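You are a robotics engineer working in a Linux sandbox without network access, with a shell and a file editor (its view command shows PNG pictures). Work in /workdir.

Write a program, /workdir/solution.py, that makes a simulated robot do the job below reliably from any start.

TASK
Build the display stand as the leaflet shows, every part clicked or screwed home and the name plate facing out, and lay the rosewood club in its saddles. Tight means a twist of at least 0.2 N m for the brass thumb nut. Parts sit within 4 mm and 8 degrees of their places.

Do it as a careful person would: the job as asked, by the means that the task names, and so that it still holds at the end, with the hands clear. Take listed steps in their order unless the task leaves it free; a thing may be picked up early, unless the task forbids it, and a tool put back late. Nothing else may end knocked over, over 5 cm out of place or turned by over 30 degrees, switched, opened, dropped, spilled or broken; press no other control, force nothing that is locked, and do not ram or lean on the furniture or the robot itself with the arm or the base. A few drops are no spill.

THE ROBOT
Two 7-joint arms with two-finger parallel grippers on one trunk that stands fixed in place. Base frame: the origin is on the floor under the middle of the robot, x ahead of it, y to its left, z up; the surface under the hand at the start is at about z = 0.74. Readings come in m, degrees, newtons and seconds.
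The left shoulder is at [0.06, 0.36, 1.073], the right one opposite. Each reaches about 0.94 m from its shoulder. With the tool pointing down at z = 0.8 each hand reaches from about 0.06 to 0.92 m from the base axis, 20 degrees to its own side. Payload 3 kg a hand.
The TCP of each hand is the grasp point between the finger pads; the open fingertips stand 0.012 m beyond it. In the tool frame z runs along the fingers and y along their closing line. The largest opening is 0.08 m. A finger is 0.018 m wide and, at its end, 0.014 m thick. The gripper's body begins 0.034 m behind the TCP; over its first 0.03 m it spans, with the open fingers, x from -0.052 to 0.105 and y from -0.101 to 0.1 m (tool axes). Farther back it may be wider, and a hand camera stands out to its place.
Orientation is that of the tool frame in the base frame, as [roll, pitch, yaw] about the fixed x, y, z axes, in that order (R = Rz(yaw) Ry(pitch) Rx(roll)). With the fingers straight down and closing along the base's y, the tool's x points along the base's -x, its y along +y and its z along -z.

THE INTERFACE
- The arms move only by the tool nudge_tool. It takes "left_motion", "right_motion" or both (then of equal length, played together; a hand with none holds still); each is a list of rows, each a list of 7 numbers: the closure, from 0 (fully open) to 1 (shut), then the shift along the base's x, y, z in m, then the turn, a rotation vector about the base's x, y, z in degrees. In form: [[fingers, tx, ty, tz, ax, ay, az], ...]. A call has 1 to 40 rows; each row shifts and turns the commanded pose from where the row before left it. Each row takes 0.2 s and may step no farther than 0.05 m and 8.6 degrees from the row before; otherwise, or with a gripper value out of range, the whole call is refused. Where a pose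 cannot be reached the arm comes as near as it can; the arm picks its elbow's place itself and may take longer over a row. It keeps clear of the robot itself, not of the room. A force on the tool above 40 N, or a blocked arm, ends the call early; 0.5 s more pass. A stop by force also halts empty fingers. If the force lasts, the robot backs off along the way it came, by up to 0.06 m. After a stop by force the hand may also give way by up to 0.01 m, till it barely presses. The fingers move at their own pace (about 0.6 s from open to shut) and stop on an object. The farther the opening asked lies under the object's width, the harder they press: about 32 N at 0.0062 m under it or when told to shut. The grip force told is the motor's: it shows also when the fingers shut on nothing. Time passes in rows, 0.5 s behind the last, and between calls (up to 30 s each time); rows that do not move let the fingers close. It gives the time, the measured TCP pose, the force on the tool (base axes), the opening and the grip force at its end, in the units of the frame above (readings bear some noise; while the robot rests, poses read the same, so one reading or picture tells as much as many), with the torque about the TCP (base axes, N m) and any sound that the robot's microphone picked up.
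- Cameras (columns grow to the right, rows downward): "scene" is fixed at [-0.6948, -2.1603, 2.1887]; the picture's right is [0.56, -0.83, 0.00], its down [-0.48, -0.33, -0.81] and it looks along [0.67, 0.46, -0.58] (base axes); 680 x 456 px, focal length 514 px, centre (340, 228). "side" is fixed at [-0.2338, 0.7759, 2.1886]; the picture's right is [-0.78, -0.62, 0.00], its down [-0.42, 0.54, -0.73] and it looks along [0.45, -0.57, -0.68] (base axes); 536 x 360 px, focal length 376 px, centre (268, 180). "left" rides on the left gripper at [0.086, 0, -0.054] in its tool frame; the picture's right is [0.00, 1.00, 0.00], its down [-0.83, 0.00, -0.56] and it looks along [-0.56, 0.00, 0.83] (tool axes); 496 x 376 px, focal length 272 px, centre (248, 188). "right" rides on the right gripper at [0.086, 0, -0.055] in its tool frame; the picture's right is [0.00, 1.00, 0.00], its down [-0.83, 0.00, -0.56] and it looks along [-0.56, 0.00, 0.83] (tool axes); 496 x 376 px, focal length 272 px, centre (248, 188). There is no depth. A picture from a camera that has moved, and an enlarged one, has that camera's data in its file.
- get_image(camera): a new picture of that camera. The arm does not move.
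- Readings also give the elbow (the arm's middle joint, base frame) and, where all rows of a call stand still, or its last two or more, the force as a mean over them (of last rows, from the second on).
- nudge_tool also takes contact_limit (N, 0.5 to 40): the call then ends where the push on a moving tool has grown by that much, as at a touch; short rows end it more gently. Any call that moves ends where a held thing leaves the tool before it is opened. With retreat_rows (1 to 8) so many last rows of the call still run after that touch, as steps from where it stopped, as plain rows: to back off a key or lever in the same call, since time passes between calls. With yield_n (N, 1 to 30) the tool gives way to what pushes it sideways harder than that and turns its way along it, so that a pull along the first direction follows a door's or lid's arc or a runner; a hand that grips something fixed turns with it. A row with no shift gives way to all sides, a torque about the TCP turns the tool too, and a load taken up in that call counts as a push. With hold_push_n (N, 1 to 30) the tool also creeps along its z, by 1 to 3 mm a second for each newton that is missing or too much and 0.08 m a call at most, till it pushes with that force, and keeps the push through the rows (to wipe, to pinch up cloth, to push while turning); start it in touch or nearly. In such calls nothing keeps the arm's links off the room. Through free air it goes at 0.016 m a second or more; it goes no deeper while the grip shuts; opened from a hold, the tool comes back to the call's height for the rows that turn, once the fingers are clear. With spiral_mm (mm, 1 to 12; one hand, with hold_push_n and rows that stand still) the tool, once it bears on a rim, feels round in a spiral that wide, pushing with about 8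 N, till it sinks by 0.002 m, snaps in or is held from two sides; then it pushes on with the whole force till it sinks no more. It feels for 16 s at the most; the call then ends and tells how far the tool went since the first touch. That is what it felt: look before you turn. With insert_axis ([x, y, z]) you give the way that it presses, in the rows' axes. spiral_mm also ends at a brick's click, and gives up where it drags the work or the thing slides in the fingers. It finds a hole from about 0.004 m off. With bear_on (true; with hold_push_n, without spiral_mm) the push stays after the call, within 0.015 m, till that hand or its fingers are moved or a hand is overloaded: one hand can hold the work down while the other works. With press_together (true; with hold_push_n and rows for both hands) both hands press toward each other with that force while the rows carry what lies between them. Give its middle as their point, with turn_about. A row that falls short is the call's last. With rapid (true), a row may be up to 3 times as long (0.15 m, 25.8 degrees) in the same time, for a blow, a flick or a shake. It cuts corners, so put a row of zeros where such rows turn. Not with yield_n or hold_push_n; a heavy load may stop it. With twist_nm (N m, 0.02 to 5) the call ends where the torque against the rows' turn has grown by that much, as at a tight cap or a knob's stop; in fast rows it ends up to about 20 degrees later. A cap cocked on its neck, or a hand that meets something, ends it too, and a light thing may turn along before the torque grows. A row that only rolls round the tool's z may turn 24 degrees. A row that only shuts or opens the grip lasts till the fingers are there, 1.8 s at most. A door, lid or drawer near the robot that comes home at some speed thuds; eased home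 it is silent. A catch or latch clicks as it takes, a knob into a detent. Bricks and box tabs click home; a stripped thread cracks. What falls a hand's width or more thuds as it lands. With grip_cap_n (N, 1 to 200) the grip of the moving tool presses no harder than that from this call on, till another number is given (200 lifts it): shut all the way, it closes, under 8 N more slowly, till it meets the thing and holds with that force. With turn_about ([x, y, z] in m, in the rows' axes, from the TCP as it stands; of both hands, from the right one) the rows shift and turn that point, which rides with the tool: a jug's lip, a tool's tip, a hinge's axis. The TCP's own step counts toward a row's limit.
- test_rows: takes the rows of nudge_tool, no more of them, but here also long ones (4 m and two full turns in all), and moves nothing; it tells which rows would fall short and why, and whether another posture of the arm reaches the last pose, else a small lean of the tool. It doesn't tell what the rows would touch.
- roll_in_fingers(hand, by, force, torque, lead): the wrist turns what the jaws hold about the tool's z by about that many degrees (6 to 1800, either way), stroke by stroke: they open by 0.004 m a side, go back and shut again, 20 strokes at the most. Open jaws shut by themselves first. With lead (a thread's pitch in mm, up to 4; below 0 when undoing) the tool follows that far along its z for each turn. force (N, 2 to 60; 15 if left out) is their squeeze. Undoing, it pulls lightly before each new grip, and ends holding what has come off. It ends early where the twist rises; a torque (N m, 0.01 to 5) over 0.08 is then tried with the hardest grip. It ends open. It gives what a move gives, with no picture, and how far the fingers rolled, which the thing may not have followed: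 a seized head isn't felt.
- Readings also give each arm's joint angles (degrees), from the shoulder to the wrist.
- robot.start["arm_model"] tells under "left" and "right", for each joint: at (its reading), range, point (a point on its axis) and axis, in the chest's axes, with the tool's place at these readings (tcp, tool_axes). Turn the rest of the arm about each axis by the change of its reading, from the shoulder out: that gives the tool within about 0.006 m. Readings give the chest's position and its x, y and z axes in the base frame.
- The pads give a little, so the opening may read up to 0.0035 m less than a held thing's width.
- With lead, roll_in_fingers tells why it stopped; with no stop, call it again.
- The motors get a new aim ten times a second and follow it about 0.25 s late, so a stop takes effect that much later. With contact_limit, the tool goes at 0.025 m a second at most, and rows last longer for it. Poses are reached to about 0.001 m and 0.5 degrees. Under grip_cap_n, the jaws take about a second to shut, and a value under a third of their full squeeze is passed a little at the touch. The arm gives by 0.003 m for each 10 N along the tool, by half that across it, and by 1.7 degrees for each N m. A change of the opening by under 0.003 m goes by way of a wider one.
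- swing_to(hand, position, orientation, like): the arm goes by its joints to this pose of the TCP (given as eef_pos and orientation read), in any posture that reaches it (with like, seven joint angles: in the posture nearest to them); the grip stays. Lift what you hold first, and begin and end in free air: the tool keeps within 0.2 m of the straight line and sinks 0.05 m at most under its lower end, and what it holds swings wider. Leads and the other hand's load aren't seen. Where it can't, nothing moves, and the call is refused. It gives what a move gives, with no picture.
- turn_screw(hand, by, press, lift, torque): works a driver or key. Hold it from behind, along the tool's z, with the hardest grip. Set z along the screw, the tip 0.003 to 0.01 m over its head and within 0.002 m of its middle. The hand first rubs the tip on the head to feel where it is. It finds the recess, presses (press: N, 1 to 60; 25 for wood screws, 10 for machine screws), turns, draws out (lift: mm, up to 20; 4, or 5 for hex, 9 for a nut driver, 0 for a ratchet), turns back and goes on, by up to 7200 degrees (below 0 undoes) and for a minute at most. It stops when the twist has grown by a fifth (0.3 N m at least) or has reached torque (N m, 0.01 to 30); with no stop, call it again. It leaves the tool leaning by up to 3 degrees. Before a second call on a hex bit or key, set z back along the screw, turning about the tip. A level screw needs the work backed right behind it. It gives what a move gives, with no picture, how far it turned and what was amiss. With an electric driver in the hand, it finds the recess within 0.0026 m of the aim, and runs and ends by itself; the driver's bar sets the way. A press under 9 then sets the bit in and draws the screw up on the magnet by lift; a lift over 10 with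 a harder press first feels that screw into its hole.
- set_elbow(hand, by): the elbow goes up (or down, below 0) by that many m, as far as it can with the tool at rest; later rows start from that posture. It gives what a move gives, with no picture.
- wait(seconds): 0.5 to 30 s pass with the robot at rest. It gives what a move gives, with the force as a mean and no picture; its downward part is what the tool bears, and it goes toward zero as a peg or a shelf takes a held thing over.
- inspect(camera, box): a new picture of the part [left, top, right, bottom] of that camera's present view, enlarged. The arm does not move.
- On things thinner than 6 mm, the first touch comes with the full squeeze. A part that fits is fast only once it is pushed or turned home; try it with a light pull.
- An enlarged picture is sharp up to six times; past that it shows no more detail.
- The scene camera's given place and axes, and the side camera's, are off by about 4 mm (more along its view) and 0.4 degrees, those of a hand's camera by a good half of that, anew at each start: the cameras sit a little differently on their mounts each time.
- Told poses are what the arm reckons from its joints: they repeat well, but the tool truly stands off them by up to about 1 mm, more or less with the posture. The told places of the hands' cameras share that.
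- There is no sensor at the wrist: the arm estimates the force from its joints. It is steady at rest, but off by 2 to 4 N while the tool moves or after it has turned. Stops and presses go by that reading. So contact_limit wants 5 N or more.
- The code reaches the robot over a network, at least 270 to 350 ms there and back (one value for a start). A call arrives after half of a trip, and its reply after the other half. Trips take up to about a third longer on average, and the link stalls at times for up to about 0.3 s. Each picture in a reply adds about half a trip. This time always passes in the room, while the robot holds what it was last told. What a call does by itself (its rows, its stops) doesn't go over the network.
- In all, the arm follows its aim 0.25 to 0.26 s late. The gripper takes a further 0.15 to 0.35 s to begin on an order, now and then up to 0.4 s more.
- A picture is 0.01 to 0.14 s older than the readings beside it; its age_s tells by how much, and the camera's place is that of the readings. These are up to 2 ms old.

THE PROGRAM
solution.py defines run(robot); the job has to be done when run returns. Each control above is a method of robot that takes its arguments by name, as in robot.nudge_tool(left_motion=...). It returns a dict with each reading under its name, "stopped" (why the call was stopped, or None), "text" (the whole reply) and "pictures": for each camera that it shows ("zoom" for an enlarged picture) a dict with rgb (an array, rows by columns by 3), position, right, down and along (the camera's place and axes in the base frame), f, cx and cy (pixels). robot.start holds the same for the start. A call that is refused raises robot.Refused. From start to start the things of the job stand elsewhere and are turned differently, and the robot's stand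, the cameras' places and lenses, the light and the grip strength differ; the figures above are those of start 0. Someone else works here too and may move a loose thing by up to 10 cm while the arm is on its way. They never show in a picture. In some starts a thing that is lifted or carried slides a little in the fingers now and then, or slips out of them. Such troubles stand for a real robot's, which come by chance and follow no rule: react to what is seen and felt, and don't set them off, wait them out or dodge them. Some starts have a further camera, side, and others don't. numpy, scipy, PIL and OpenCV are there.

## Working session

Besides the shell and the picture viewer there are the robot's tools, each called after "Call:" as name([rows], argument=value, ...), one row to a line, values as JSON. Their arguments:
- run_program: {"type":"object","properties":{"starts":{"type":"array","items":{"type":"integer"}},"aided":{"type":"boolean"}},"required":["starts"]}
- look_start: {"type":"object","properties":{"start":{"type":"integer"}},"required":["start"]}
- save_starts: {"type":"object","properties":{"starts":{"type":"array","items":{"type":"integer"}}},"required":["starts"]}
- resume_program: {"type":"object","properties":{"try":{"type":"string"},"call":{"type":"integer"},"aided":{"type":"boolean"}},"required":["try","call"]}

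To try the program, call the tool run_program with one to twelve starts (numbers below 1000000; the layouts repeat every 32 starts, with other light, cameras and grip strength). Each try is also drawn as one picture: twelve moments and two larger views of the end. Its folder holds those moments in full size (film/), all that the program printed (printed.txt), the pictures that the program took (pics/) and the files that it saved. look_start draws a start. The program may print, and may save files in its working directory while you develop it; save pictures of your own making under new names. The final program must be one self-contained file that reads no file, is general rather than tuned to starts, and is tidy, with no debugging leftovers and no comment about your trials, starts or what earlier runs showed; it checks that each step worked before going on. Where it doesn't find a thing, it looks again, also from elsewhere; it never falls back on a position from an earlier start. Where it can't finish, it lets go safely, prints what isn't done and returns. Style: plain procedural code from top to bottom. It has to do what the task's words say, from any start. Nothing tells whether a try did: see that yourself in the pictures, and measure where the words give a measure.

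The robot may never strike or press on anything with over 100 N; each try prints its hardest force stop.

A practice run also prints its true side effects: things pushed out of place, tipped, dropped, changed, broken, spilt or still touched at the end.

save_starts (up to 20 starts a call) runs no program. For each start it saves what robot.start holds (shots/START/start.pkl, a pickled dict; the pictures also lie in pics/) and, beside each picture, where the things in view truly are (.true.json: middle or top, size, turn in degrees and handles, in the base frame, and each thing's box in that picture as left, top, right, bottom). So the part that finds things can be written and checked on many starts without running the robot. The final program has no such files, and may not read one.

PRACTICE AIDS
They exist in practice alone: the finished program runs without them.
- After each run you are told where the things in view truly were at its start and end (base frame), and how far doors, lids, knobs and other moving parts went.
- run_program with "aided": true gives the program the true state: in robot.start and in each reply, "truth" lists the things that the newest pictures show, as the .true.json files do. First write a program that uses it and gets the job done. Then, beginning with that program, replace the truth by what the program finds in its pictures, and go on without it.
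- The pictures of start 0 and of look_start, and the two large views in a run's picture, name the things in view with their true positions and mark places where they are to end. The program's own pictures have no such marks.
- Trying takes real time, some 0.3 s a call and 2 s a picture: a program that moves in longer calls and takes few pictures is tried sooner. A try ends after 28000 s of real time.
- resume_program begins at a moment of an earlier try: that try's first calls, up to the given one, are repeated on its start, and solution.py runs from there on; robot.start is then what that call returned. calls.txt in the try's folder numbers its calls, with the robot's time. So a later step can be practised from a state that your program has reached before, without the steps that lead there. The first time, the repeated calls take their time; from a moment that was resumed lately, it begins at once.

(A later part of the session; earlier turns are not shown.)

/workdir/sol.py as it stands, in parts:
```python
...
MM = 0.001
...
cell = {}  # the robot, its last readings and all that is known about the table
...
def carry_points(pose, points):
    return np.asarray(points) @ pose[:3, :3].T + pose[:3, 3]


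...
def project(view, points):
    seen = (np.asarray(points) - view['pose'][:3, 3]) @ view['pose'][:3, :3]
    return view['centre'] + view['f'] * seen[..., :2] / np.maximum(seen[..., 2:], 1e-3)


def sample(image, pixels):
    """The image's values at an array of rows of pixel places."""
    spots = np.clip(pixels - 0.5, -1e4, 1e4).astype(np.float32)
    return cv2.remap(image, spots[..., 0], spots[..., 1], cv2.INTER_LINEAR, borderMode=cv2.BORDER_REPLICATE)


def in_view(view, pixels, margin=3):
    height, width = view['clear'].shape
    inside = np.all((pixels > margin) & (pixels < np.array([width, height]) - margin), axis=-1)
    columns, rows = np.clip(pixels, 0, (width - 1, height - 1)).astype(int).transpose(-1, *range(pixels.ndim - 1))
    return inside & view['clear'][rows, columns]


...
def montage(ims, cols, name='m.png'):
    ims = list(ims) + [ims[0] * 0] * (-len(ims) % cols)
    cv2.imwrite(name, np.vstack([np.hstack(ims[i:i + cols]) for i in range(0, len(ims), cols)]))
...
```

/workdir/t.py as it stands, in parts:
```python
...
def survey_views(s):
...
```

```bash
cd /workdir && cat src/e_finding.py src/g_looking.py
```

```text
# ---------------------------------------------------------------- finding things on the table

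def make_chart(views, low, high, cell_size):
    """A top view of the table between two corners, whose layers are worked out when they are first needed."""
    xs, ys = (np.arange(low[axis], high[axis], cell_size) for axis in (0, 1))
    grid, parts = np.stack(np.meshgrid(xs, ys), -1), []
    points = np.dstack([grid, np.full(grid.shape[:2], cell['table'] + 0.02)])
    for view in views:
        rays = view['pose'][:3, 3] - points
        distance = np.linalg.norm(rays, axis=-1)
        rows, columns = np.nonzero(in_view(view, project(view, points), -30) & (rays[..., 2] > 0.45 * distance))
        if len(rows) > 50:
            window = slice(rows.min(), rows.max() + 1), slice(columns.min(), columns.max() + 1)
            parts.append((view, window, (rays[..., 2] / distance ** 3)[window].astype(np.float32)))
    return dict(parts=parts, size=cell_size, grid=grid, layers={})


def seen_on_plane(chart, height):
    """For each view: its window of the chart, what it shows of a level plane there, and how well it shows it."""
    for view, window, weight in chart['parts']:
        lens = np.array([[view['f'], 0, view['centre'][0] - 0.5], [0, view['f'], view['centre'][1] - 0.5], [0, 0, 1]])
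        plane = np.c_[np.eye(3, 2) * chart['size'], np.r_[chart['grid'][window][0, 0], height] - view['pose'][:3, 3]]
        warp = dict(M=lens @ view['pose'][:3, :3].T @ plane, dsize=weight.shape[::-1], flags=cv2.WARP_INVERSE_MAP | 1)
        clear = cv2.erode(cv2.warpPerspective(view['clear'].astype(np.float32), **warp), np.ones((3, 3)))
        yield window, cv2.warpPerspective(view['image'], **warp), weight * (clear > 0.99)


def layer(chart, level):
    """The plane so many cells above the table, over all views: its colours, and the cosine and sine of twice the
    angle of its edges."""
    if level not in chart['layers']:
        sums, channels = np.zeros((*chart['grid'].shape[:2], 6), np.float32), np.ones((1, 3), np.float32)
        for window, top, weight in seen_on_plane(chart, cell['table'] + level * chart['size']):
            dx, dy = cv2.Sobel(top, -1, 1, 0, scale=1 / 8), cv2.Sobel(top, -1, 0, 1, scale=1 / 8)
            cos, sin = cv2.transform(dy * dy - dx * dx, channels), cv2.transform(-2 * dx * dy, channels)
            norm = cv2.magnitude(cos, sin) + 0.16 * cv2.transform(top, channels) + 9
            sums[window] += np.dstack([top, cos / norm, sin / norm, np.ones_like(norm)]) * weight[..., None]
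        chart['layers'][level] = (sums[..., :5] / (sums[..., 5:] + 1e-3)).astype(np.float16)
    return chart['layers'][level].astype(np.float32)


def evidence(chart, level, sought):
    """For each cell, from -64 to 64, how well it shows a stuff, or an edge that runs at so many times 15 degrees."""
    plane = layer(chart, level)
    if sought in COLOURS:
        return -64 * np.minimum(tint_error(plane[..., :3], sought), 1)
    return 64 * (plane[..., 3] * np.cos(sought * np.pi / 6) + plane[..., 4] * np.sin(sought * np.pi / 6))


def match_pattern(chart, points, sought, sheets, pad):
    """For each cell, the mean evidence for a pattern of points laid there; sheets keeps what has been worked out."""
    cells = np.round(points / chart['size']).astype(int)
    common = (cells[:, 2] == cells[:, 2, None]).mean(1) > 0.05
    pattern = {(*place, what) for place, what, use in zip(cells.tolist(), sought, common) if use}
    rows, columns = chart['grid'].shape[:2]
    score = np.zeros((rows, columns), np.int16)
    for x, y, level, what in pattern:
        if (level, what) not in sheets:
            sheets[level, what] = np.pad(evidence(chart, level, what).astype(np.int16), pad)
        score += sheets[level, what][pad + y:pad + y + rows, pad + x:pad + x + columns]
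    return score / np.float32(64 * len(pattern))


def span(model):
    return np.ptp(model['bounds'], axis=0).max()


def candidates(chart, model, count):
    """The likeliest poses of a shape that stands upright on the table or in a tray."""
    places, tangents = outline(model, frame(), 10 * UP)
    step, pad = min(12, np.degrees(3 * chart['size'] / span(model))), int(span(model) / chart['size'])
    options = [frame(floor * MM * UP, turn('z', yaw)) for floor in model['floors']
               for yaw in np.arange(0, model['period'] or 1, step)]
    best, choice, sheets = np.full(chart['grid'].shape[:2], -1, np.float32), np.zeros(chart['grid'].shape[:2], int), {}
    for number, pose in enumerate(options):
        ways = np.round(heading(pose[:3, :3] @ tangents.T) / 15).astype(int) % 12
        score = match_pattern(chart, carry_points(pose, places), ways.tolist(), sheets, pad)
        score += 0.5 * match_pattern(chart, carry_points(pose, model['marks']), itertools.repeat(model['stuff']), sheets, pad)
        choice[score > best] = number
        best = np.maximum(best, score)
    for _ in range(count):
        peak = np.unravel_index(best.argmax(), best.shape)
        yield shifted(options[choice[peak]], np.r_[chart['grid'][peak], cell['table']]), float(best[peak])
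        best[np.linalg.norm(chart['grid'] - chart['grid'][peak], axis=-1) < 6 * chart['size']] = -1


def find_table_top(chart):
    """The outline of the table, as the hull of the largest patch of its wood."""
    wood = (tint_error(layer(chart, 0)[..., :3], 'table top') < 0.2).astype(np.uint8)
    wood = cv2.morphologyEx(wood, cv2.MORPH_OPEN, np.ones((4, 4)))
    _, patches, sizes, _ = cv2.connectedComponentsWithStats(cv2.dilate(wood, np.ones((9, 9))))
    largest = (patches == 1 + sizes[1:, cv2.CC_STAT_AREA].argmax()) & (wood > 0)
    return cv2.convexHull(chart['grid'][largest].astype(np.float32))


def from_table_edge(place):
    return cv2.pointPolygonTest(cell['table top'], (float(place[0]), float(place[1])), True)


def nudges_for(model):
    nudges = [frame(np.array(offset) * MM) for offset in ((5, 0, 0), (-5, 0, 0), (0, 6, 0), (0, -6, 0))]
    return nudges if model['period'] else []


def resting_doubt(model, height=2.0):
    return 4, 4, height, 0.01, 0.01, np.degrees(0.006 / span(model)) if model['period'] else 0.01


def faces_front(plate, views, others):
    """Whether the lettering is on the plate's front, going by the face that shows best in any of the views."""
    best, answer = 0, False
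    for side, view in itertools.product((-1, 1), views):
        face = carry_points(plate['pose'], spots(range(-48, 49, 2), (3 * side,), range(16, 37, 4)))
        free, ray = in_sight(view, face, others).reshape(49, 6), view['pose'][:3, 3] - face.mean(0)
        quality = side * ray @ plate['pose'][:3, 1] / (ray @ ray) * free.mean()
        if quality > best and free.mean() > 0.3:
            grey = sample(view['image'], project(view, face).reshape(49, 6, 2)).mean(2)
            contrast = np.abs(np.diff(grey, axis=0))[free[1:] & free[:-1]].mean() / grey[free].mean()
            best, answer = quality, (contrast > 0.02) == (side < 0)
    return answer


def set_on_floor(thing):
    """Puts a thing at just the height of the table or of a tray's floor, if it is near that."""
    in_tray = any('tray' in other['kind'] and distance_from([other], middle(thing)[None] * (1, 1, 0) + (cell['table'] + 0.002) * UP)[0] < 0
                  for other in others_than(thing))
    floor = cell['table'] + thing['model']['floors'][-1 if in_tray else 0] * MM
    if abs(thing['pose'][2, 3] - floor) < 0.0035:
        thing['pose'][2, 3] = floor


def appraise(thing, views, others):
    """Fits a likely thing to the nearest of the views, and rates how well it shows in them."""
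    model, probes = thing['model'], np.vstack([middle(thing), corners(thing)])
    views = sorted((view for view in views if in_view(view, project(view, probes)).sum() > 1),
                   key=lambda view: np.linalg.norm(view['pose'][:3, 3] - probes[0]))[:5 if span(model) < 0.1 else 8]
    thing['pose'], share = fit(thing, views, others, resting_doubt(model), (4, 2.5, 1.5), nudges_for(model))
    backward = thing['kind'] == 'plate' and not faces_front(thing, views, others)
    return share - 0.3 * colour_error(thing, views, others) - 0.3 * backward


def overlaps(thing, others):
    """Whether a thing would lie within or under one of the others; trays only count among themselves."""
    inner = carry_points(thing['pose'], body_points(thing['model']))
    rivals = [other for other in others if ('tray' in other['kind']) == ('tray' in thing['kind'])]
    return any(np.mean(distance_from(rivals, inner + rise * UP) < -0.001) > 0.12 for rise in (0, 0.007))


def search(views, wanted, low, high):
    """Looks between two corners for the kinds listed, large ones first, and takes in the things that it finds."""
    charts, found = {size: make_chart(views, low, high, size) for size in (0.002, 0.004)}, []
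    for size, chart in sorted(charts.items(), reverse=True):
        rated = []
        for kind in dict.fromkeys(kind for kind in wanted if (span(SHAPES[kind]) > 0.15) == (size > 0.003)):
            for pose, score in candidates(chart, SHAPES[kind], 3 + 2 * wanted.count(kind)):
                for flip in (0, 180) if SHAPES[kind]['period'] == 360 else (0,):
                    thing = make_thing(kind, pose @ frame(rotation=turn('z', flip)))
                    rated.append((appraise(thing, views, cell['things']) + 0.3 * score, thing))
                    thing['note'] = (round(score, 2), round(rated[-1][0], 2), cell.get('seen'))  # DEV
        cell['rated'] = cell.get('rated', []) + rated  # DEV
        for rating, thing in sorted(rated, key=lambda entry: -entry[0]):
            lacking = wanted.count(thing['kind']) > sum(other['kind'] == thing['kind'] for other in found)
            if rating > 0.4 and lacking and from_table_edge(middle(thing)) > 0 and not overlaps(thing, cell['things']):
                found.append(thing)
                cell['things'].append(thing)
    return found
# ---------------------------------------------------------------- getting about, and looking

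FIXTURES = ['plinth', 'leaflet', 'brass tray', 'pillar tray']


def things_of(kind):
    return [thing for thing in cell['things'] if thing['kind'] == kind]


def load_of(hand):
    return [carry_points(thing['held'], body_points(thing['model'], 12))
            for thing in cell['things'] if 'held' in thing and thing['hand'] == hand]


def park(hand):
    """Takes an arm out of the other's way, and brings its elbow back on top."""
    rest = tool_pose((0.36, 0.6 * SIDE[hand], 1.02), 0)
    if apart(tool(hand), rest) > 0.02:
        move(hand, *route(hand, tool(hand), rest, load_of(hand)), pace=0.049, settle=0)
    if np.abs(reading(hand, 'joint angles')[[2, 4]]).max() > 25 or apart(tool(hand), rest) > 0.02:
        try:
            command('swing_to', hand=hand, position=rest[:3, 3].tolist(), orientation=[180, 0, 180],
                    like=[-39, -15, 0, 140, 0, 55, -39])
        except cell['robot'].Refused as refusal:
            print('    refused', refusal)  # DEV
            move(hand, rest)


def make_way_for(hand):
    park(HANDS[1 - HANDS.index(hand)])


def travel(hand, goal):
    """Takes the tool to above the goal."""
    make_way_for(hand)
    return move(hand, *route(hand, tool(hand), goal, load_of(hand)))


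def lookouts(rows):
    """The hands and poses from which the table is surveyed, for rows of x and pitch."""
    return [(hand, tool_pose((x, y * SIDE[hand], cell['table'] + 0.23), 0, pitch)) for hand in HANDS
            for number, (x, pitch) in enumerate(rows) for y in (0.54, 0.32, 0.1)[::1 - 2 * (number % 2)]]


NEAR_ROWS = (0.42, -22), (0.56, -15)


def far_row():
    return (min(cell['stand']['pose'][0, 3] + 0.11, 0.76), -5),


def tour(stops):
    views = []
    for hand, pose in stops:
        travel(hand, pose)
        views.append(take_view(hand))
    return views


def table_corners():
    return cell['table top'][:, 0].min(0) - 0.02, cell['table top'][:, 0].max(0) + 0.02


def survey():
    """Sets up both cameras and finds all things of the job; tells whether the plinth was among them."""
    for hand in HANDS:
        park(hand)
    views = []
    for hand in HANDS:
        stops = [stop for stop in lookouts(NEAR_ROWS) if stop[0] == hand]
        for _, pose in stops[1:4]:
            travel(hand, pose)
            if calibrate(hand) > 0.8:
                break
        views += tour(stops)
    for rows in ((0.62, 0),), ((0.5, -5), (0.62, -15)), ():
        cell['table top'] = find_table_top(make_chart(views, (0.1, -1), (1.3, 1), 0.004))
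        if search(views, ['plinth'], *table_corners()) or not rows:
            break
        views += tour(lookouts(rows))
    if not things_of('plinth'):
        return False
    cell['stand'] = things_of('plinth')[0]
    views += tour(lookouts(far_row())[::-1])
    cell['table top'] = find_table_top(make_chart(views, (0.1, -1), (1.3, 1), 0.004))
    search(views, FIXTURES[1:] + [kind for kind, _, _ in STEPS], *table_corners())
    cell['table'] = cell['table'] + np.median([min(thing['pose'][2, 3] - cell['table'] - np.array(thing['model']['floors']) * MM, key=abs)
                                               for thing in cell['things']])
    for thing in cell['things']:
        set_on_floor(thing)
    report()  # DEV
    return True


def look_for(kind, place=None):
    """Surveys the table for a thing that has gone astray: first round its last place, then all over."""
    stops = lookouts(NEAR_ROWS + far_row())
    rounds = [(stops, *table_corners())]
    if place is not None:
        near = sorted(range(len(stops)), key=lambda number: np.linalg.norm(stops[number][1][:2, 3] - place[:2]))[:5]
        rounds.insert(0, ([stops[number] for number in sorted(near)], place[:2] - 0.2, place[:2] + 0.2))
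    for stops, low, high in rounds:
        found = search(tour(stops), [kind], low, high)
        print('    look_for', kind, place, [(thing['pose'][:3, 3], thing['note']) for thing in found])  # DEV
        if found:
            set_on_floor(found[0])
            return found[0]
    return None


def lose(part, place):
    cell['things'] = others_than(part)
    look_for(part['kind'], place)


def still_there(hand, part):
    """Takes a close picture of a part at rest and corrects its pose; tells whether it is in the picture."""
    views, others = [take_view(hand, corners(part, 0.012))], others_than(part)
    pose, share = fit(part, views, others, resting_doubt(part['model'], 0.3), (5, 3, 1.5, 1), nudges_for(part['model']))
    rating = share - 0.3 * colour_error(dict(part, pose=pose), views, others)
    note('look', part, pose, share, rating, views)  # DEV
    if rating > 0.25:
        part['pose'] = pose
    return rating > 0.25


def sight_stand(hand, views):
    """Corrects the pose of the stand; tells whether it is in the pictures."""
    stand = cell['stand']
    level = frame((*stand['pose'][:2, 3], cell['table'] + 0.024), turn('z', heading(stand['pose'][:3, 0])))
    pose, share = fit(dict(stand, pose=level), views, others_than(stand), (5, 5, 0.7, 0.2, 0.2, 1.5), (7, 4, 2.5, 1.5, 1))
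    note('stand', stand, pose, share, share, views)  # DEV
    if share > 0.3:
        stand['pose'] = pose
    return share > 0.3


def sight_held(hand, part, view):
    """Corrects the pose of a part in the fingers."""
    part['pose'] = tool(hand) @ part['held']
    spin = 1 if part['model']['period'] else 0.01
    pose, share = fit(part, [view], others_than(part), (2, 2, 0.7, 1, 1, spin), (4, 2.5, 1.5, 1, 0.7))
    note('held', part, pose, share, share, [view])  # DEV
    if share > 0.25:
        part['pose'], part['held'] = pose, inverse(tool(hand)) @ pose
```

```bash
cd /workdir && cat src/f_planning.py
```

```text
# ---------------------------------------------------------------- planning grips and ways

FINGER = np.vstack([skin((-9, 0, -8), (9, 14.5, 12), 4), skin((-10, 7, -20), (10, 22, -8), 6),
                    skin((-12, 8, -34), (12, 29, -20), 6)])
HAND_BODY = np.vstack([skin((-32, -101, -70), (32, 101, -34), 9), skin((-52, -18, -70), (105, 18, -34), 9),
                       skin((-55, -100, -130), (105, 100, -100), 30), skin((-60, -60, -300), (60, 60, -130), 40)])
SLACK = 0.009  # how much wider than a part the fingers open
DETOUR = 0.4  # the cost of setting a part down on the way


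def hand_points(gap):
    finger = FINGER + (0, gap / 2, 0)
    return np.vstack([finger, finger * (1, -1, 1), HAND_BODY])


def room_for(points, obstacles):
    """1 where the points have room all round, though they may be just above a floor; 0 where they touch."""
    sunk = min(distance_from(obstacles, points, 0.001).min(), points[:, 2].min() - cell['table'])
    return min((sunk + 0.002) / 0.001, distance_from(obstacles, points + 0.006 * UP, 0.006).min() / 0.006)


def raised(pose, load=()):
    """The pose at the height from which the hand and its load (points in the tool frame) pass over all but the leaflet."""
    tops = [corners(thing)[:, 2].max() for thing in cell['things'] if thing['kind'] != 'leaflet' and 'held' not in thing]
    ceiling = max(tops + [cell['table'] + 0.08])
    lowest = carry_points(pose, np.vstack([hand_points(0.04), *load]))[:, 2].min()
    return shifted(pose, max(ceiling + 0.018 - lowest, 0) * UP)


def grips(part):
    """The ways to hold a part, plain ones first: the tool's pose in its frame, the width there, and the load."""
    model, found = part['model'], []
    tilts = [(pitch, 0) for pitch in range(-50, 51, 10)]
    tilts += list(itertools.product((-20, 0, 20), (-16, -8, 8, 16))) if part['kind'] == 'club' else []
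    body = body_points(model, max(12, span(model) / MM / 20))
    for (rank, handle), (yaw, width), (pitch, roll) in itertools.product(
            enumerate(model['handles']), model['widths'].items(), tilts):
        pose = tool_pose(np.array(handle) * MM, yaw, pitch, roll)
        tips = carry_points(pose, hand_points(width * MM + SLACK)[:2 * len(FINGER)])
        pose = shifted(pose, (pose[2, 3] - 0.012 - tips[:, 2].min()) * UP)
        found.append(dict(pose=pose, width=width * MM, load=carry_points(inverse(pose), body),
                          tilted=bool(pitch or roll), cost=(pitch / 42) ** 2 + (roll / 25) ** 2 + 0.06 * rank))
    return sorted(found, key=lambda grip: grip['cost'])


def best_stance(hand, grip, pose, period, obstacles):
    """Of the turns that leave a part at this pose the same, the one that suits the grip best, with its rating."""
    lift = raised(pose @ grip['pose'], [grip['load']])[2, 3] - (pose @ grip['pose'])[2, 3]
    options = []
    for spin in range(0, 360, period or 15):
        turned = pose @ frame(rotation=turn('z', spin))
        place = turned @ grip['pose']
        if reach_margin(hand, place) > 0 and not was_refused(hand, place):
            options.append((min(arm_ease(hand, place), arm_ease(hand, shifted(place, lift * UP))), turned))
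    best = 0, None
    for ease, turned in sorted(options, key=lambda option: -option[0]):
        if ease > best[0]:
            points = carry_points(turned @ grip['pose'], hand_points(grip['width'] + SLACK))
            rating = min(ease, room_for(points, obstacles))
            best = max(best, (rating, turned), key=lambda entry: entry[0])
    return best


def was_refused(hand, place):
    return any(hand == other and apart(place, pose) < 0.006 and np.linalg.norm(turn_between(place, pose)) < 8
               for other, pose in cell['refused'])


def stances(part, pose, only=None):
    """For each hand and grip that can hold the part at this pose: the cost, and the part's pose turned to suit."""
    obstacles = [thing for thing in others_than(part) if distance_from([thing], pose[None, :3, 3], 0.3)[0] < 0.25]
    found = {}
    for (number, grip), hand in itertools.product(enumerate(grips(part)), HANDS):
        if only is None or (hand, number) in only:
            rating, turned = best_stance(hand, grip, pose, part['model']['period'], obstacles)
            if rating > 0:
                found[hand, number] = dict(cost=2 * (1 - rating) ** 2 + grip['cost'] / 2, pose=turned, grip=grip)
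    return found


def best_move(part, sources, targets):
    plans = [dict(part=part, hand=key[0], grip=sources[key]['grip'], source=sources[key]['pose'], target=targets[key]['pose'],
                  cost=sources[key]['cost'] + targets[key]['cost']) for key in sources if key in targets]
    return min(plans, key=lambda plan: plan['cost'], default=dict(cost=np.inf))


def free_spots(part, count):
    """Poses on the bare table where the part could wait, the ones that both arms reach first."""
    low, high = cell['table top'][:, 0].min(0), cell['table top'][:, 0].max(0)
    places = spots(*(np.arange(a, b, 7) for a, b in zip(low / MM, high / MM)), (cell['table'] / MM + 6,))
    room = np.minimum(distance_from(others_than(part), places, 0.07), [1.6 * from_table_edge(place) for place in places])
    reach = [np.linalg.norm(places[:, :2] - cell['shoulder'][hand][:2], axis=1) for hand in HANDS]
    merit = room - np.maximum(np.maximum(*reach) - 0.72, 0) / 3 - np.maximum(0.36 - np.minimum(*reach), 0) / 3
    body = body_points(part['model'], 8)
    for _ in range(count):
        place = places[merit.argmax()]
        merit[np.linalg.norm(places - place, axis=1) < 0.05] = -np.inf
        for yaw in range(0, part['model']['period'] or 1, 45):
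            pose = frame((*place[:2], cell['table']), turn('z', yaw))
            points = carry_points(pose, body)
            if distance_from(others_than(part), points).min() > 0.008 and min(map(from_table_edge, points[::3])) > 0.004:
                yield pose


def choose_plan(parts, seat):
    """The best way to bring one of the parts to the seat, or else to a spot from where it can go there."""
    best = dict(cost=np.inf)
    for part in parts:
        sources, targets = stances(part, part['pose']), stances(part, seat)
        for target in targets.values():
            target['cost'] += target['grip']['cost'] + 3 * (part['kind'] == 'nut' and target['grip']['tilted'])
        best = min(best, dict(best_move(part, sources, targets), final=True), key=lambda plan: plan['cost'])
        least = sum(min((stance['cost'] for stance in end.values()), default=np.inf) for end in (sources, targets))
        for spot in free_spots(part, 14):
            if best['cost'] <= least + DETOUR + 0.1:
                break
            between = stances(part, spot, sources.keys() | targets.keys())
            first = best_move(part, sources, between)
            cost = first['cost'] + DETOUR + best_move(part, between, targets)['cost']
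            best = min(best, dict(first, final=False, cost=cost), key=lambda plan: plan['cost'])
    return best if best['cost'] < np.inf else None


def route(hand, start, goal, load=()):
    """The poses by which the tool goes up from start and across to above goal, round the leaflet and its own shoulder."""
    ends = raised(start, load), raised(goal, load)
    first, last = (np.r_[pose[:3, 3], tool_angles(hand, pose)] for pose in ends)
    points = np.vstack([hand_points(WIDEST)[::5], *load])
    leaflets = [thing for thing in cell['things'] if thing['kind'] == 'leaflet']
    best = -np.inf, None
    for share, radius in [(0.5, None), *itertools.product((0.5, 0.2, 0.8), (0.55, 0.45, 0.38))]:
        via = first + (last - first) * share
        if radius:
            via[:2] = cell['shoulder'][hand][:2] + radius * unit(via[:2] - cell['shoulder'][hand][:2])
        path = [tool_pose(stop[:3], *stop[3:]) for stop in np.vstack([np.linspace(first, via, 7), np.linspace(via, last, 7)])]
        rating = min(min(arm_ease(hand, pose) + 0.3, distance_from(leaflets, carry_points(pose, points)).min() / 0.03, 1) for pose in path)
        if rating > best[0] + 0.05:
            best = rating, [path[7]] if radius else []
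        if rating > 0.95:
            break
    return [ends[0], *best[1], ends[1]]
```

```bash
cd /workdir && cat src/h_steps.py src/dev_tools.py build.py
```

```text
# ---------------------------------------------------------------- handling the parts

def holds(hand, width):
    return max(width - 0.006, 0.002) < finger_gap(hand) < width + 0.004


def clear_of(hand, part, pose):
    """The tool's pose, raised till the fingertips are just above the part."""
    tips = carry_points(pose, FINGER + (0, finger_gap(hand) / 2, 0))[:, 2].min()
    top = corners(part)[:, 2].max() if part['kind'] != 'club' else pose[2, 3] + 0.02
    return shifted(pose, max(top + 0.006 - tips, 0.012) * UP)


def refuse(hand, place):
    cell['refused'].append((hand, place))
    return False


def can_carry_out(plan):
    """Tests the arm's whole way, and bars the stance where it would fall short."""
    hand, grip = plan['hand'], plan['grip']
    source, target = plan['source'] @ grip['pose'], plan['target'] @ grip['pose']
    way = route(hand, tool(hand), source) + [source]
    if not can_follow(hand, way):
        return refuse(hand, source)
    return can_follow(hand, way + route(hand, source, target, [grip['load']]) + [target]) or refuse(hand, target)


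def workable_plan(kind, seat):
    for attempt in range(25):
        plan = choose_plan(things_of(kind), seat)
        if plan is None:
            return None
        make_way_for(plan['hand'])
        if np.abs(reading(plan['hand'], 'joint angles')[2]) > 45 or attempt == 3:
            park(plan['hand'])
        if can_carry_out(plan):
            return plan
    return None


def pick_up(plan):
    """Looks at the part from afar and from close by, grips it and lifts it; tells whether it is in the hand."""
    hand, part, grip = plan['hand'], plan['part'], plan['grip']
    spin, planned = inverse(part['pose']) @ plan['source'], plan['source'] @ grip['pose']
    ask_gap(hand, grip['width'] + SLACK)
    if not travel(hand, planned):
        return refuse(hand, planned)
    for close in (False, True):
        if not still_there(hand, part):
            lose(part, middle(part))
            return False
        place = part['pose'] @ spin @ grip['pose']
        if apart(place, planned) > 0.005:
            return False
        if not close and not move(hand, clear_of(hand, part, place), pace=0.005, contact_limit=8):
            return refuse(hand, planned)
    move(hand, place, pace=0.003, contact_limit=6)
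    if apart(tool(hand), place) > 0.0025:
        return refuse(hand, planned)
    set_gap(hand, 0)
    if not holds(hand, grip['width']):
        set_gap(hand, max(finger_gap(hand), grip['width']) + SLACK)
        return refuse(hand, planned)
    part.update(hand=hand, held=inverse(tool(hand)) @ part['pose'] @ spin)
    move(hand, shifted(tool(hand), 0.025 * UP), pace=0.008, settle=0)
    return in_hand(plan)


def in_hand(plan):
    """Tells whether the part is still held, and goes looking for it if it has slipped out."""
    hand, part = plan['hand'], plan['part']
    if 'held' in part and not holds(hand, plan['grip']['width']):
        print('    SLIPPED', part['kind'], tool(hand)[:3, 3], finger_gap(hand))  # DEV
        del part['held']
        lose(part, tool(hand)[:3, 3])
    return 'held' in part


def carry_to(plan, pose):
    """Carries the part to above a pose; tells whether it has come there."""
    for _ in range(2):
        arrived = travel(plan['hand'], pose @ inverse(plan['part']['held']))
        if not in_hand(plan) or arrived:
            break
    return arrived and 'held' in plan['part']


def let_go(plan):
    hand, part = plan['hand'], plan['part']
    part['pose'] = tool(hand) @ part.pop('held')
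    set_gap(hand, plan['grip']['width'] + SLACK)
    move(hand, clear_of(hand, part, tool(hand)), pace=0.008)


def lower(hand, goal):
    """Lowers the tool gently till it meets something; gives its height above the goal."""
    move(hand, shifted(goal, -0.004 * UP), pace=0.002, settle=0, contact_limit=6)
    return tool(hand)[2, 3] - goal[2, 3]


def set_aside(plan):
    """Stands the part on the table: where the plan has it wait, or else wherever there is room."""
    hand, part = plan['hand'], plan['part']
    more = (best_stance(hand, plan['grip'], spot, part['model']['period'], others_than(part))[1] for spot in free_spots(part, 20))
    for spot in itertools.chain([] if plan['final'] else [plan['target']], more):
        if spot is not None and carry_to(plan, spot):
            sight_held(hand, part, take_view(hand, carry_points(tool(hand) @ part['held'] @ inverse(part['pose']), corners(part, 0.008))))
            goal = spot @ inverse(part['held'])
            if move(hand, shifted(goal, 0.008 * UP), pace=0.005, contact_limit=6) and lower(hand, goal) < 0.003 and in_hand(plan):
                let_go(plan)
                part['pose'] = frame((*part['pose'][:2, 3], cell['table']), turn('z', heading(part['pose'][:3, 0])))
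        if not in_hand(plan):
            return


def screw_tight(hand):
    """Runs the nut down its stud; tells whether it has come tight."""
    for _ in range(5):
        reply = command('roll_in_fingers', hand=hand, by=1800, force=20, torque=0.3, lead=1.5)
        if 'twist' in reply['text']:
            return True
    return False


def bring_home(plan, seat, depth):
    """Sights the held part over its seat (given in the stand's frame), and pushes or screws it home."""
    hand, part, stand = plan['hand'], plan['part'], cell['stand']
    if not carry_to(plan, stand['pose'] @ seat):
        return False
    view = take_view(hand)
    sight_held(hand, part, view)
    if not sight_stand(hand, [view]):
        return False
    for _ in range(3):
        move(hand, shifted(stand['pose'] @ seat @ inverse(part['held']), (depth + 0.007) * UP), pace=0.01)
        if not in_hand(plan):
            return False
        part['pose'] = tool(hand) @ part['held']
        around = np.vstack([corners(part, 0.006), corners(dict(part, pose=stand['pose'] @ seat), 0.006)])
        views = [take_view(hand), take_view(hand, around)]
        sight_held(hand, part, views[1])
        sight_stand(hand, views)
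        goal = stand['pose'] @ seat @ inverse(part['held'])
        move(hand, shifted(goal, (depth + 0.003) * UP), pace=0.003)
        height = lower(hand, shifted(goal, depth * UP) if part['kind'] == 'nut' else goal)
        print('    lowered', round(height * 1e3, 1), ((tool(hand) - goal)[:3, 3] * 1e3).round(1))  # DEV
        if not in_hand(plan):
            return False
        if part['kind'] == 'nut':
            if height < 0.0025:
                return screw_tight(hand)
            continue
        if height > 0.003 and part['kind'] != 'club':
            nudge(hand, still_rows(hand, 3), hold_push_n=8, spiral_mm=3, insert_axis=[0, 0, -1])
        if tool(hand)[2, 3] - goal[2, 3] < 0.004:
            if part['kind'] != 'club':
                move(hand, shifted(tool(hand), -0.01 * UP), pace=0.002, settle=0, contact_limit=14)
            print('    pressed', ((tool(hand) - goal)[:3, 3] * 1e3).round(1))  # DEV
            return in_hand(plan)
    return False


def is_seated(hand, part, seat):
    """Looks at a part that has been let go, and tells whether it sits in its seat."""
    stand = cell['stand']
    sight_stand(hand, [take_view(hand)])
    part['pose'] = stand['pose'] @ seat
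    views, spin = [take_view(hand, corners(part, 0.012))], 3 if part['model']['period'] else 0.01
    part['pose'], share = fit(part, views, others_than(part), (3, 3, 2, 2, 2, spin), (5, 3, 1.5, 1))
    error = inverse(stand['pose'] @ seat) @ part['pose']
    note('seated', dict(part, pose=stand['pose'] @ seat), part['pose'], share, share, views)  # DEV
    return share > 0.25 and np.linalg.norm(error[:3, 3]) < 0.003 and lean(error) < 5


def join_stand(part, foot):
    """From now on the part counts as a piece of the stand."""
    stand, pieces = cell['stand']['model'], part['model']
    edges, solids = (np.c_[rows[:, :3] + foot, rows[:, 3:]] for rows in (pieces['edges'], pieces['solids']))
    cell['stand']['model'] = shape([stand['edges'], edges], np.vstack([stand['solids'], solids]),
                                   stand['stuff'], stand['marks'], 360, floors=stand['floors'])
    cell['things'] = others_than(part)


def mount(kind, foot, depth):
    """Carries out one step of the leaflet; tells whether the part is in its place."""
    cell['refused'] = []
    for _ in range(12):
        if not things_of(kind) and not look_for(kind):
            return False
        plan = workable_plan(kind, cell['stand']['pose'] @ frame(foot))
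        if plan is None:
            return False
        seat = inverse(cell['stand']['pose']) @ plan['target']
        print('  plan', plan['hand'], 'final' if plan['final'] else 'stage', round(plan['cost'], 2), plan['source'][:3, 3], tool_angles(plan['hand'], plan['source'] @ plan['grip']['pose']).round(), plan['target'][:3, 3], tool_angles(plan['hand'], plan['target'] @ plan['grip']['pose']).round(), reading(plan['hand'], 'joint angles'))  # DEV
        if not pick_up(plan):
            continue
        if plan['final'] and bring_home(plan, seat, depth):
            let_go(plan)
            if is_seated(plan['hand'], plan['part'], seat):
                join_stand(plan['part'], foot)
                return True
        elif 'held' in plan['part']:
            set_aside(plan)
    return False


def run(robot):
    cell.update(robot=robot, reading=robot.start, things=[], refused=[], clicks=0, table=0.74, mount={}, lens={},
                closure={hand: 0.0 for hand in HANDS},
                shoulder={hand: np.array(robot.start['chest position']) + (0.06, 0.36 * SIDE[hand], 0) for hand in HANDS})
    left = list(STEPS)
    if survey():
        while left:
            kind, foot, depth = left[0]
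            print('STEP', kind, foot, cell['reading']['time_s'])  # DEV
            if not mount(kind, np.array(foot) * MM, depth * MM):
                break
            del left[0]
    for hand in HANDS:
        park(hand)
    print('Not done: ' + ', '.join(kind for kind, _, _ in left) if left else 'The stand is built and the club is on it.')
import pickle, time
np.set_printoptions(suppress=True, linewidth=200, precision=4)
NAMES = {'walnut plinth': 'plinth', 'red leather panel': 'panel', 'wooden token': 'token', 'silver washer': 'washer', 'name plate': 'plate', 'rosewood club': 'club', 'brass thumb nut': 'nut', 'silver concho': 'concho'}
VERBOSE = [1]
def trace(name, arguments, reply):
    cell['calls'] = cell.get('calls', 0) + 1
    opts = {k: v for k, v in arguments.items() if 'motion' not in k}
    h = arguments.get('hand') or ('left' if 'left_motion' in arguments else 'right')
    known = ('eef_pos', 'orientation', 'ft_force', 'mean force', 'wrist_torque', 'finger_gap', 'grasp_force', 'joint angles', 'elbow', 'chest position', 'chest axes', 'time_s', 'truth', 'stops so far')
    extra = [l for l in reply['text'].split('\n') if l.strip() and not l.split(':')[0].endswith(known) and 'joints allow' not in l]
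    extra = ' '.join(extra).replace('the force on the tool changed by as much as was asked', 'TOUCH').replace("; the commanded pose now lies on the row's line, as far along as the tool got", '').replace('; the commanded pose is now the measured one', '')
    if VERBOSE[0] > 1 or (VERBOSE[0] and (extra or reply['stopped'])):
        print('   ', round(reply['time_s'], 1), name[:5], h[0], ' '.join(f'{k[:6]}={np.round(v, 3) if k != "hand" else ""}' for k, v in opts.items()), (reading(h, 'eef_pos') * 1e3).round(1), 'F', reading(h, 'ft_force'), 'gap', round(reply[h + '_finger_gap'] * 1e3, 1), '|', extra[:330])
def truth_things(T):
    out = []
    for t in T:
        kind = NAMES.get(t['name'], t['name'])
        z = t['foot_top_z'][0]
        if kind == 'plinth': z += 0.024
        if kind == 'club': z = t['centre'][2] - 0.034
        if kind in SHAPES: out.append(dict(kind=kind, model=SHAPES[kind], pose=frame([*t['centre'][:2], z], turn('z', t['yaw'])), tilt=t['tilt']))
    return out
def shot(h, name, box=None):
    r = cell['robot'].get_image(camera=h) if box is None else cell['robot'].inspect(camera=h, box=box)
    pic = list(r['pictures'].values())[0]
    pic['tool'] = tool(h); pic['gap'] = float(reading(h, 'finger_gap')); pic['truth'] = r.get('truth'); pic['hand'] = h
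    cv2.imwrite(name + '.png', pic['rgb'][:, :, ::-1]); pickle.dump(pic, open(name + '.pkl', 'wb'))
    return r
NOMINAL = frame((0.0857, 0, -0.0548), np.array([(0, 1, 0), (-0.8269, 0, -0.5623), (-0.5623, 0, 0.8269)]).T)
def keep(view, picture, hand):
    cell['shots'] = n = cell.get('shots', 0) + 1
    view['n'] = n
    pickle.dump(dict(rgb=picture['rgb'], f=picture['f'], cx=picture['cx'], cy=picture['cy'], tool=view['tool'], gap=float(reading(hand, 'finger_gap')), hand=hand, mount=cell['mount'][hand]), open(f'v{n:03d}.pkl', 'wb'))
def load_view(f):
    p = pickle.load(open(f, 'rb'))
    cell.setdefault('mount', {h: NOMINAL for h in HANDS})
    if 'mount' in p: cell['mount'][p['hand']] = p['mount']
    v = make_view(p['hand'], p, p['tool'], p['gap']); v['rgb'] = p['rgb']; v['gap'] = p['gap']; v['hand'] = p['hand']; v['truth'] = p.get('truth')
    return v
def draw(view, items, sc=1.0, others=()):
    im = view['image'].clip(0, 255).astype(np.uint8)[:, :, ::-1].copy() if 'rgb' not in view else view['rgb'][:, :, ::-1].copy()
    im[~view['clear']] = im[~view['clear']] // 2 + np.array([0, 0, 60], np.uint8)
    im = cv2.resize(im, None, fx=sc, fy=sc, interpolation=cv2.INTER_CUBIC)
    for thing in items:
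        P, T = visible_edges(thing, view, [o for o in others if o is not thing]); pose = thing['pose']
        for u in project(view, carry_points(pose, P)):
            cv2.circle(im, (int((u[0] * sc - .5) * 16), int((u[1] * sc - .5) * 16)), 10, (0, 255, 0), -1, cv2.LINE_AA, 4)
    return im
def montage(ims, cols, name='m.png'):
    ims = list(ims) + [ims[0] * 0] * (-len(ims) % cols)
    cv2.imwrite(name, np.vstack([np.hstack(ims[i:i + cols]) for i in range(0, len(ims), cols)]))
def report():
    print('table', cell['table'], 'top', table_corners())
    for t in cell['things']: print('   ', t['kind'], (t['pose'][:3, 3] * 1e3).round(1), round(heading(t['pose'][:3, 0]), 1), t.get('note', ())[:2])
def note(what, thing, pose, share, rating, views):
    d = inverse(thing['pose']) @ pose
    print(f"      {what} {thing['kind']} v{views[-1].get('n')} share {share:.2f} rating {rating:.2f} moved", (d[:3, 3] * 1e3).round(1), Rotation.from_matrix(d[:3, :3]).as_rotvec(degrees=True).round(1))
    pickle.dump(dict(what=what, thing=thing, pose=pose, share=share, views=[v.get('n') for v in views], others=[o for o in cell['things'] if o['kind'] != thing['kind'] or apart(o['pose'], thing['pose']) > 0.02], table=cell['table']), open(f"n{views[-1].get('n'):03d}_{what}.pkl", 'wb'))
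import sys,glob,re
# build.py final | build.py dev [extra files...]
mode=sys.argv[1]
files=sorted(glob.glob('/workdir/src/[a-z]_*.py'))
parts=[open(f).read().rstrip('\n') for f in files]
if mode!='final': parts+= [open('/workdir/src/dev_tools.py').read()]+[open(f).read() for f in sys.argv[2:]]
text='\n\n\n'.join(parts)+'\n'
if mode=='final': text=''.join(l for l in text.splitlines(True) if not l.rstrip().endswith('# DEV'))
open('/workdir/solution.py' if mode!='lib' else '/workdir/sol.py','w').write(text)
```

View /workdir/start0/pics/000_scene.png

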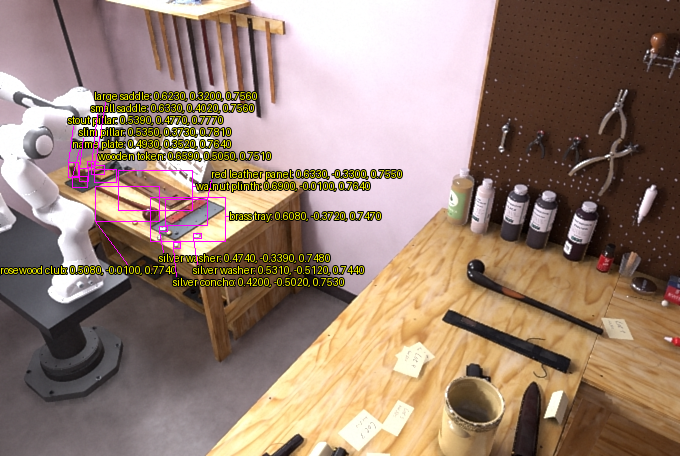

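```bash
cd /workdir && ls runs runs/012_start62 | head -80; cat t5.py t8.py t6.py; grep -c . runs/012_start62/calls.txt; grep -i "heard" runs/012_start62/printed.txt | cut -c1-200 | head -40
```

```text
runs:
003_start0
004_start0
005_start0
006_start31
007_start31
008_start31
009_start31
010_start31
011_start32
011_start33
011_start34
011_start35
011_start36
011_start37
011_start38
011_start39
011_start40
011_start41
011_start42
011_start43
012_start36
012_start41
012_start50
012_start62

runs/012_start62:
calls.txt
film
film.png
n025_look.pkl
n026_look.pkl
n027_held.pkl
n027_stand.pkl
n029_held.pkl
n029_stand.pkl
n030_stand.pkl
n031_seated.pkl
n032_look.pkl
n033_look.pkl
n034_held.pkl
n034_stand.pkl
n036_held.pkl
n036_stand.pkl
n037_stand.pkl
n038_seated.pkl
n039_look.pkl
n040_look.pkl
n041_held.pkl
n041_stand.pkl
n043_held.pkl
n043_stand.pkl
n044_stand.pkl
n045_seated.pkl
n046_look.pkl
n047_look.pkl
n048_held.pkl
n048_stand.pkl
n050_held.pkl
n050_stand.pkl
n051_stand.pkl
n052_seated.pkl
n053_look.pkl
n054_look.pkl
n055_held.pkl
n055_stand.pkl
n057_held.pkl
n057_stand.pkl
n058_stand.pkl
n059_seated.pkl
n060_look.pkl
n061_look.pkl
n062_held.pkl
n062_stand.pkl
n064_held.pkl
n064_stand.pkl
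n065_stand.pkl
n066_seated.pkl
n067_look.pkl
n068_look.pkl
from t import *
cell['table']=0.74
WANT=['plinth','leaflet','brass tray','pillar tray']+[k for k,_,_ in STEPS]
rows=[]
for s in map(int,sys.argv[1:]):
    views,T=survey_views(s); cell['things']=[]; cell['rated']=[]
    t0=time.time(); cell['table top']=find_table_top(make_chart(views,(0.2,-0.9),(1.3,0.9),0.004)); H=cell['table top'][:,0]; cl=[t for t in T if t['kind']=='club'][0]['pose'][:2,3]; print('  table',H.min(0)-cl,H.max(0)-cl,round(cv2.contourArea(H),2))
    F=search(views,WANT,(0.2,-0.8),(1.2,0.8))
    bad=[]
    for t in T:
        c=[f for f in F if f['kind']==t['kind']]
        f=min(c,key=lambda f:apart(f['pose'],t['pose']),default=None)
        if f is None: bad.append((t['kind'],'MISSING',t['pose'][:3,3])); continue
        e=np.r_[(f['pose']-t['pose'])[:3,3]*1e3,wrap(heading(f['pose'][:3,0])-heading(t['pose'][:3,0]),t['model']['period'] or 1e-9)]
        rows.append((s,t['kind'],e,f['note']))
        if np.abs(e[:3]).max()>3 or abs(e[3])>3: bad.append((t['kind'],e.round(1),f['note'][:2]))
    false=[(r,th['kind'],tuple(th['pose'][:2,3].round(3).tolist())) for r,th in cell['rated'] if not any(apart(th['pose'],t['pose'])<0.015 and t['kind']==th['kind'] for t in T) and not overlaps(th,T) and from_table_edge(middle(th))>0]
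    print(s,len(T),len(F),round(time.time()-t0,1),bad,'false',[(round(r,2),k,p) for r,k,p in sorted(false,reverse=True)[:3]],flush=True)
pickle.dump(rows,open(f'rows{sys.argv[1]}.pkl','wb'))
from sol import *
import glob,sys
def run_views(R,ns): return [dict(load_view(f'{R}/v{n:03d}.pkl'),n=n) for n in ns]
if __name__=='__main__':
    cell.update(table=0.74,things=[])
    V=[v for v in run_views('runs/012_start50',range(1,25)) if v['f']<300]
    th=make_thing('small saddle',frame((0.827,0.548,0.74),turn('z',-5)))
    vs=sorted([v for v in V if in_view(v,project(v,middle(th)[None]))[0]],key=lambda v:apart(v['pose'],th['pose']))
    print([v['n'] for v in vs]); ims=[]
    for v in vs[:6]:
        u=project(v,middle(th)).astype(int); im=np.pad(v['rgb'][:,:,::-1],((60,60),(60,60),(0,0)))[u[1]:u[1]+120,u[0]:u[0]+120]; ims.append(cv2.resize(im,None,fx=2.5,fy=2.5))
    montage(ims,6)
    chart=make_chart(V,(0.33,-0.56),(1.18,0.74),0.002)
    for p,sc in candidates(chart,SHAPES['small saddle'],14):
        t=make_thing('small saddle',p); r=appraise(t,V,[]); print(p[:3,3],round(heading(p[:3,0])),round(sc,2),round(r,2),cell['seen'])
    print(appraise(th,V,[]),th['pose'][:3,3],cell['seen'])
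from sol import *
import sys,json,glob
def layout(s):
    T={}
    for f in glob.glob(f'shots/{s}/pics/*.true.json'):
        j=json.load(open(f)); j=j if isinstance(j,list) else j['things']
        for t in truth_things(j): T[t['kind'],*t['pose'][:2,3].round(3)]=t
    T=list(T.values()); P=[t for t in T if t['kind']=='plinth'][0]['pose']
    if not any(t['kind']=='leaflet' for t in T): T.append(make_thing('leaflet',frame((P[0,3]+0.246,P[1,3],0.74),turn('z',-90))))
    return T
def merge(stand,part,foot):
    m=stand['model']; e=part['model']['edges'].copy(); so=part['model']['solids'].copy(); e[:,:3]+=np.array(foot)*MM; so[:,:3]+=np.array(foot)*MM
    stand['model']=shape([m['edges'],e],np.vstack([m['solids'],so]),m['stuff'],m['marks'],360,floors=(24,))
if __name__=='__main__':
  cell.update(table=0.74,refused=[],shoulder={h:np.array((0.06,0.36*SIDE[h],1.073)) for h in HANDS})
  for s in range(int(sys.argv[1]),int(sys.argv[2])):
    T=cell['things']=layout(s); t0=time.time()
    stand=[t for t in T if t['kind']=='plinth'][0]; c=[t for t in T if t['kind']=='club'][0]['pose'][:2,3]
    cell['table top']=np.array([[c+(a,b)] for a,b in((-.095,-.63),(.69,-.63),(.69,.63),(-.095,.63))],np.float32)
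    out=f'{s} n{len(T)} x{stand["pose"][0,3]:.2f} '
    for kind,foot,depth in STEPS:
        if not any(t['kind']==kind for t in T): continue
        for a in range(4):
            parts=[t for t in T if t['kind']==kind]
            p=choose_plan(parts,stand['pose']@frame(np.array(foot)*MM))
            if p is None: out+=f'**{kind} NONE({[len(stances(q,q["pose"])) for q in parts]},{len(stances(parts[0],stand["pose"]@frame(np.array(foot)*MM))) if parts else 0})** '; part=parts[0] if parts else None; break
            part=p['part']; pitch=tool_angles('left',p['grip']['pose'])[1]
            if not p['final'] or p['cost']>0.5 or (kind=='nut' and abs(pitch)>1): out+=f"{kind[:7].replace(' ','')}{'' if p['final'] else '>'}{p['hand'][0].upper()}{pitch:.0f}:{p['cost']:.2f} "
            if p['final']: break
            part['pose']=p['target']
        if part: T[:]=others_than(part); merge(stand,part,foot)
    print(out,round(time.time()-t0),flush=True)
382
    843.2 nudge r hold_p=8 spiral=3 insert=[ 0  0 -1] [ 560.1 -118.   778.1] F [-0.5 -0.2  1.2] gap 26.9 | the right tool went since the first touch: [-0.0001, 0.0011, -0.0099] heard: snap stopped in 
    884.9 nudge l hold_p=8 spiral=3 insert=[ 0  0 -1] [553.3 100.  778.6] F [0.7 0.1 0.2] gap 26.6 | the left tool went since the first touch: [0.0003, -0.0005, -0.0092] heard: snap stopped in row 3 (
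    963.9 nudge l hold_p=8 spiral=3 insert=[ 0  0 -1] [604.2 167.3 807.4] F [0.5 0.5 1.2] gap 23.8 | the left tool went since the first touch: [-0.0005, 0.0002, -0.0098] heard: snap stopped in row 3 (
    1001.0 nudge l hold_p=8 spiral=3 insert=[ 0  0 -1] [ 614.7 -182.5  807.7] F [-1.  -1.7  0.8] gap 31.8 | the left tool went since the first touch: [-0.0007, 0.0003, -0.0101] heard: snap stopped in 
    1036.0 nudge l contac=6 [605.3 167.4 832.1] F [ 0.8 -0.2 -0.7] gap 29.7 | heard: snap stopped in row 8 (left hand): TOUCH
    1069.0 nudge l contac=6 [ 613.7 -182.3  836.1] F [-0.6  0.3 -0.2] gap 55.6 | heard: snap stopped in row 8 (left hand): TOUCH
```

```bash
cd /workdir && cat t.py; python build.py lib; cat > t9.py <<'EOF'
from t import *
cell['table']=0.74
ims=[]
for s in range(32,44):
    views,T=survey_views(s)
    L=[t for t in T if t['kind']=='leaflet']
    if not L: print(s,'no leaflet'); continue
    L=L[0]
    # rectify the sheet
    xs,ts=np.meshgrid(np.linspace(-210,210,420),np.linspace(1,0,295))
    P=np.stack([xs,-96+134*ts,3+262*ts],-1)*MM
    W=carry_points(L['pose'],P)
    best=max(views,key=lambda v:in_view(v,project(v,W[::10,::10])).mean())
    ims.append(sample(best['image'],project(best,W)).clip(0,255).astype(np.uint8)[:,:,::-1])
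montage(ims,4)
EOF
python t9.py; grep -A14 "STEP plate" runs/012_start62/printed.txt | cut -c1-250
```

```text
from sol import *
import sys
def survey_views(s):
    R=f'runs/011_start{s}/'; views=[]
    cell['mount']={h:NOMINAL for h in HANDS}
    for h in HANDS:
        m,share=corrected_mount(NOMINAL,[load_view(R+f'f{h}{k}.pkl') for k in(-1,0,1)]); cell['mount'][h]=m
        d=inverse(NOMINAL)@m
        if share<0.9: print(s,h,'CAL',round(share,2),(d[:3,3]*1e3).round(2))
        views+=[load_view(R+f'{h}{k}.pkl') for k in range(9)]
    T={}
    for l in [pickle.load(open(R+'T.pkl','rb'))]+[v['truth'] for v in views]:
        for t in truth_things(l): T[t['kind'],*t['pose'][:2,3].round(2)]=t
    return views,list(T.values())
if __name__=='__main__':
  for s in range(32,44):
    views,T=survey_views(s)
    t0=time.time()
    chart=make_chart(views,(0.22,-0.75),(1.0,0.75),0.002)
    line_=f'{s} '
    for kind in ('washer','nut','token','concho','slim pillar','stout pillar','small saddle','large saddle'):
        per=SHAPES[kind]['period']
        rests=[frame(rotation=turn('z',a)) for a in(range(0,per,12) if per else [0])]
        C=candidates(chart,kind,rests,(0.74,0.744),12)
        tr=[t for t in T if t['kind']==kind]
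        hit=[i for i,(p,sc) in enumerate(C) if any(apart(p,t['pose'])<0.008 for t in tr)]
        miss=[sc for i,(p,sc) in enumerate(C) if i not in hit]
        line_+=f"{kind[:7]} {hit}/{len(tr)} {' '.join('%.2f'%C[i][1] for i in hit)} v {miss[0]:.2f} | "
    print(line_,round(time.time()-t0,1),flush=True)
    if s==33: break
STEP plate (0, -44, -12) 770.6
  plan left final 0.11 [0.4428 0.3518 0.7444] [-90. -10.   0.] [ 0.554  -0.0089  0.7521] [-88. -10.   0.] [-46.9 -25.5   8.2 152.5   4.7  52.6 -42.5]
      look plate v67 share 0.93 rating 0.93 moved [0.1 0.5 0. ] [-0.  -0.   0.1]
      look plate v68 share 0.87 rating 0.87 moved [-0.1  0.4 -0. ] [ 0.  0. -0.]
      held plate v69 share 0.90 rating 0.90 moved [-0.4  0.3  0.1] [-0.1 -0.   0.2]
      stand plinth v69 share 0.64 rating 0.64 moved [-0.1  0.3  0.3] [-0.2 -0.1 -0.3]
      held plate v71 share 0.95 rating 0.95 moved [-0.   0.   0.1] [0.  0.1 0. ]
      stand plinth v71 share 0.72 rating 0.72 moved [ 0.1  0.2 -0. ] [-0.1  0.1  0.1]
    803.2 nudge l contac=6 [554.5  -9.3 787.9] F [-0.3 -0.1  0.2] gap 5.6 | stopped in row 10 (left hand): TOUCH
    lowered 0.1 [-0.  -0.1  0.1]
    805.0 nudge l contac=14 [554.5  -9.3 787.8] F [-0.8  0.   0.3] gap 5.6 | stopped in row 5 (left hand): TOUCH
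    pressed [-0.  -0.1 -0. ]
      stand plinth v72 share 0.68 rating 0.68 moved [-0.1 -0.2 -0.1] [-0.  -0.1 -0.1]
      seated plate v73 share 0.96 rating 0.96 moved [ 0.  -0.3  0.4] [ 0.2  0.2 -0.1]
STEP concho (110, -42, -10) 808.4
```

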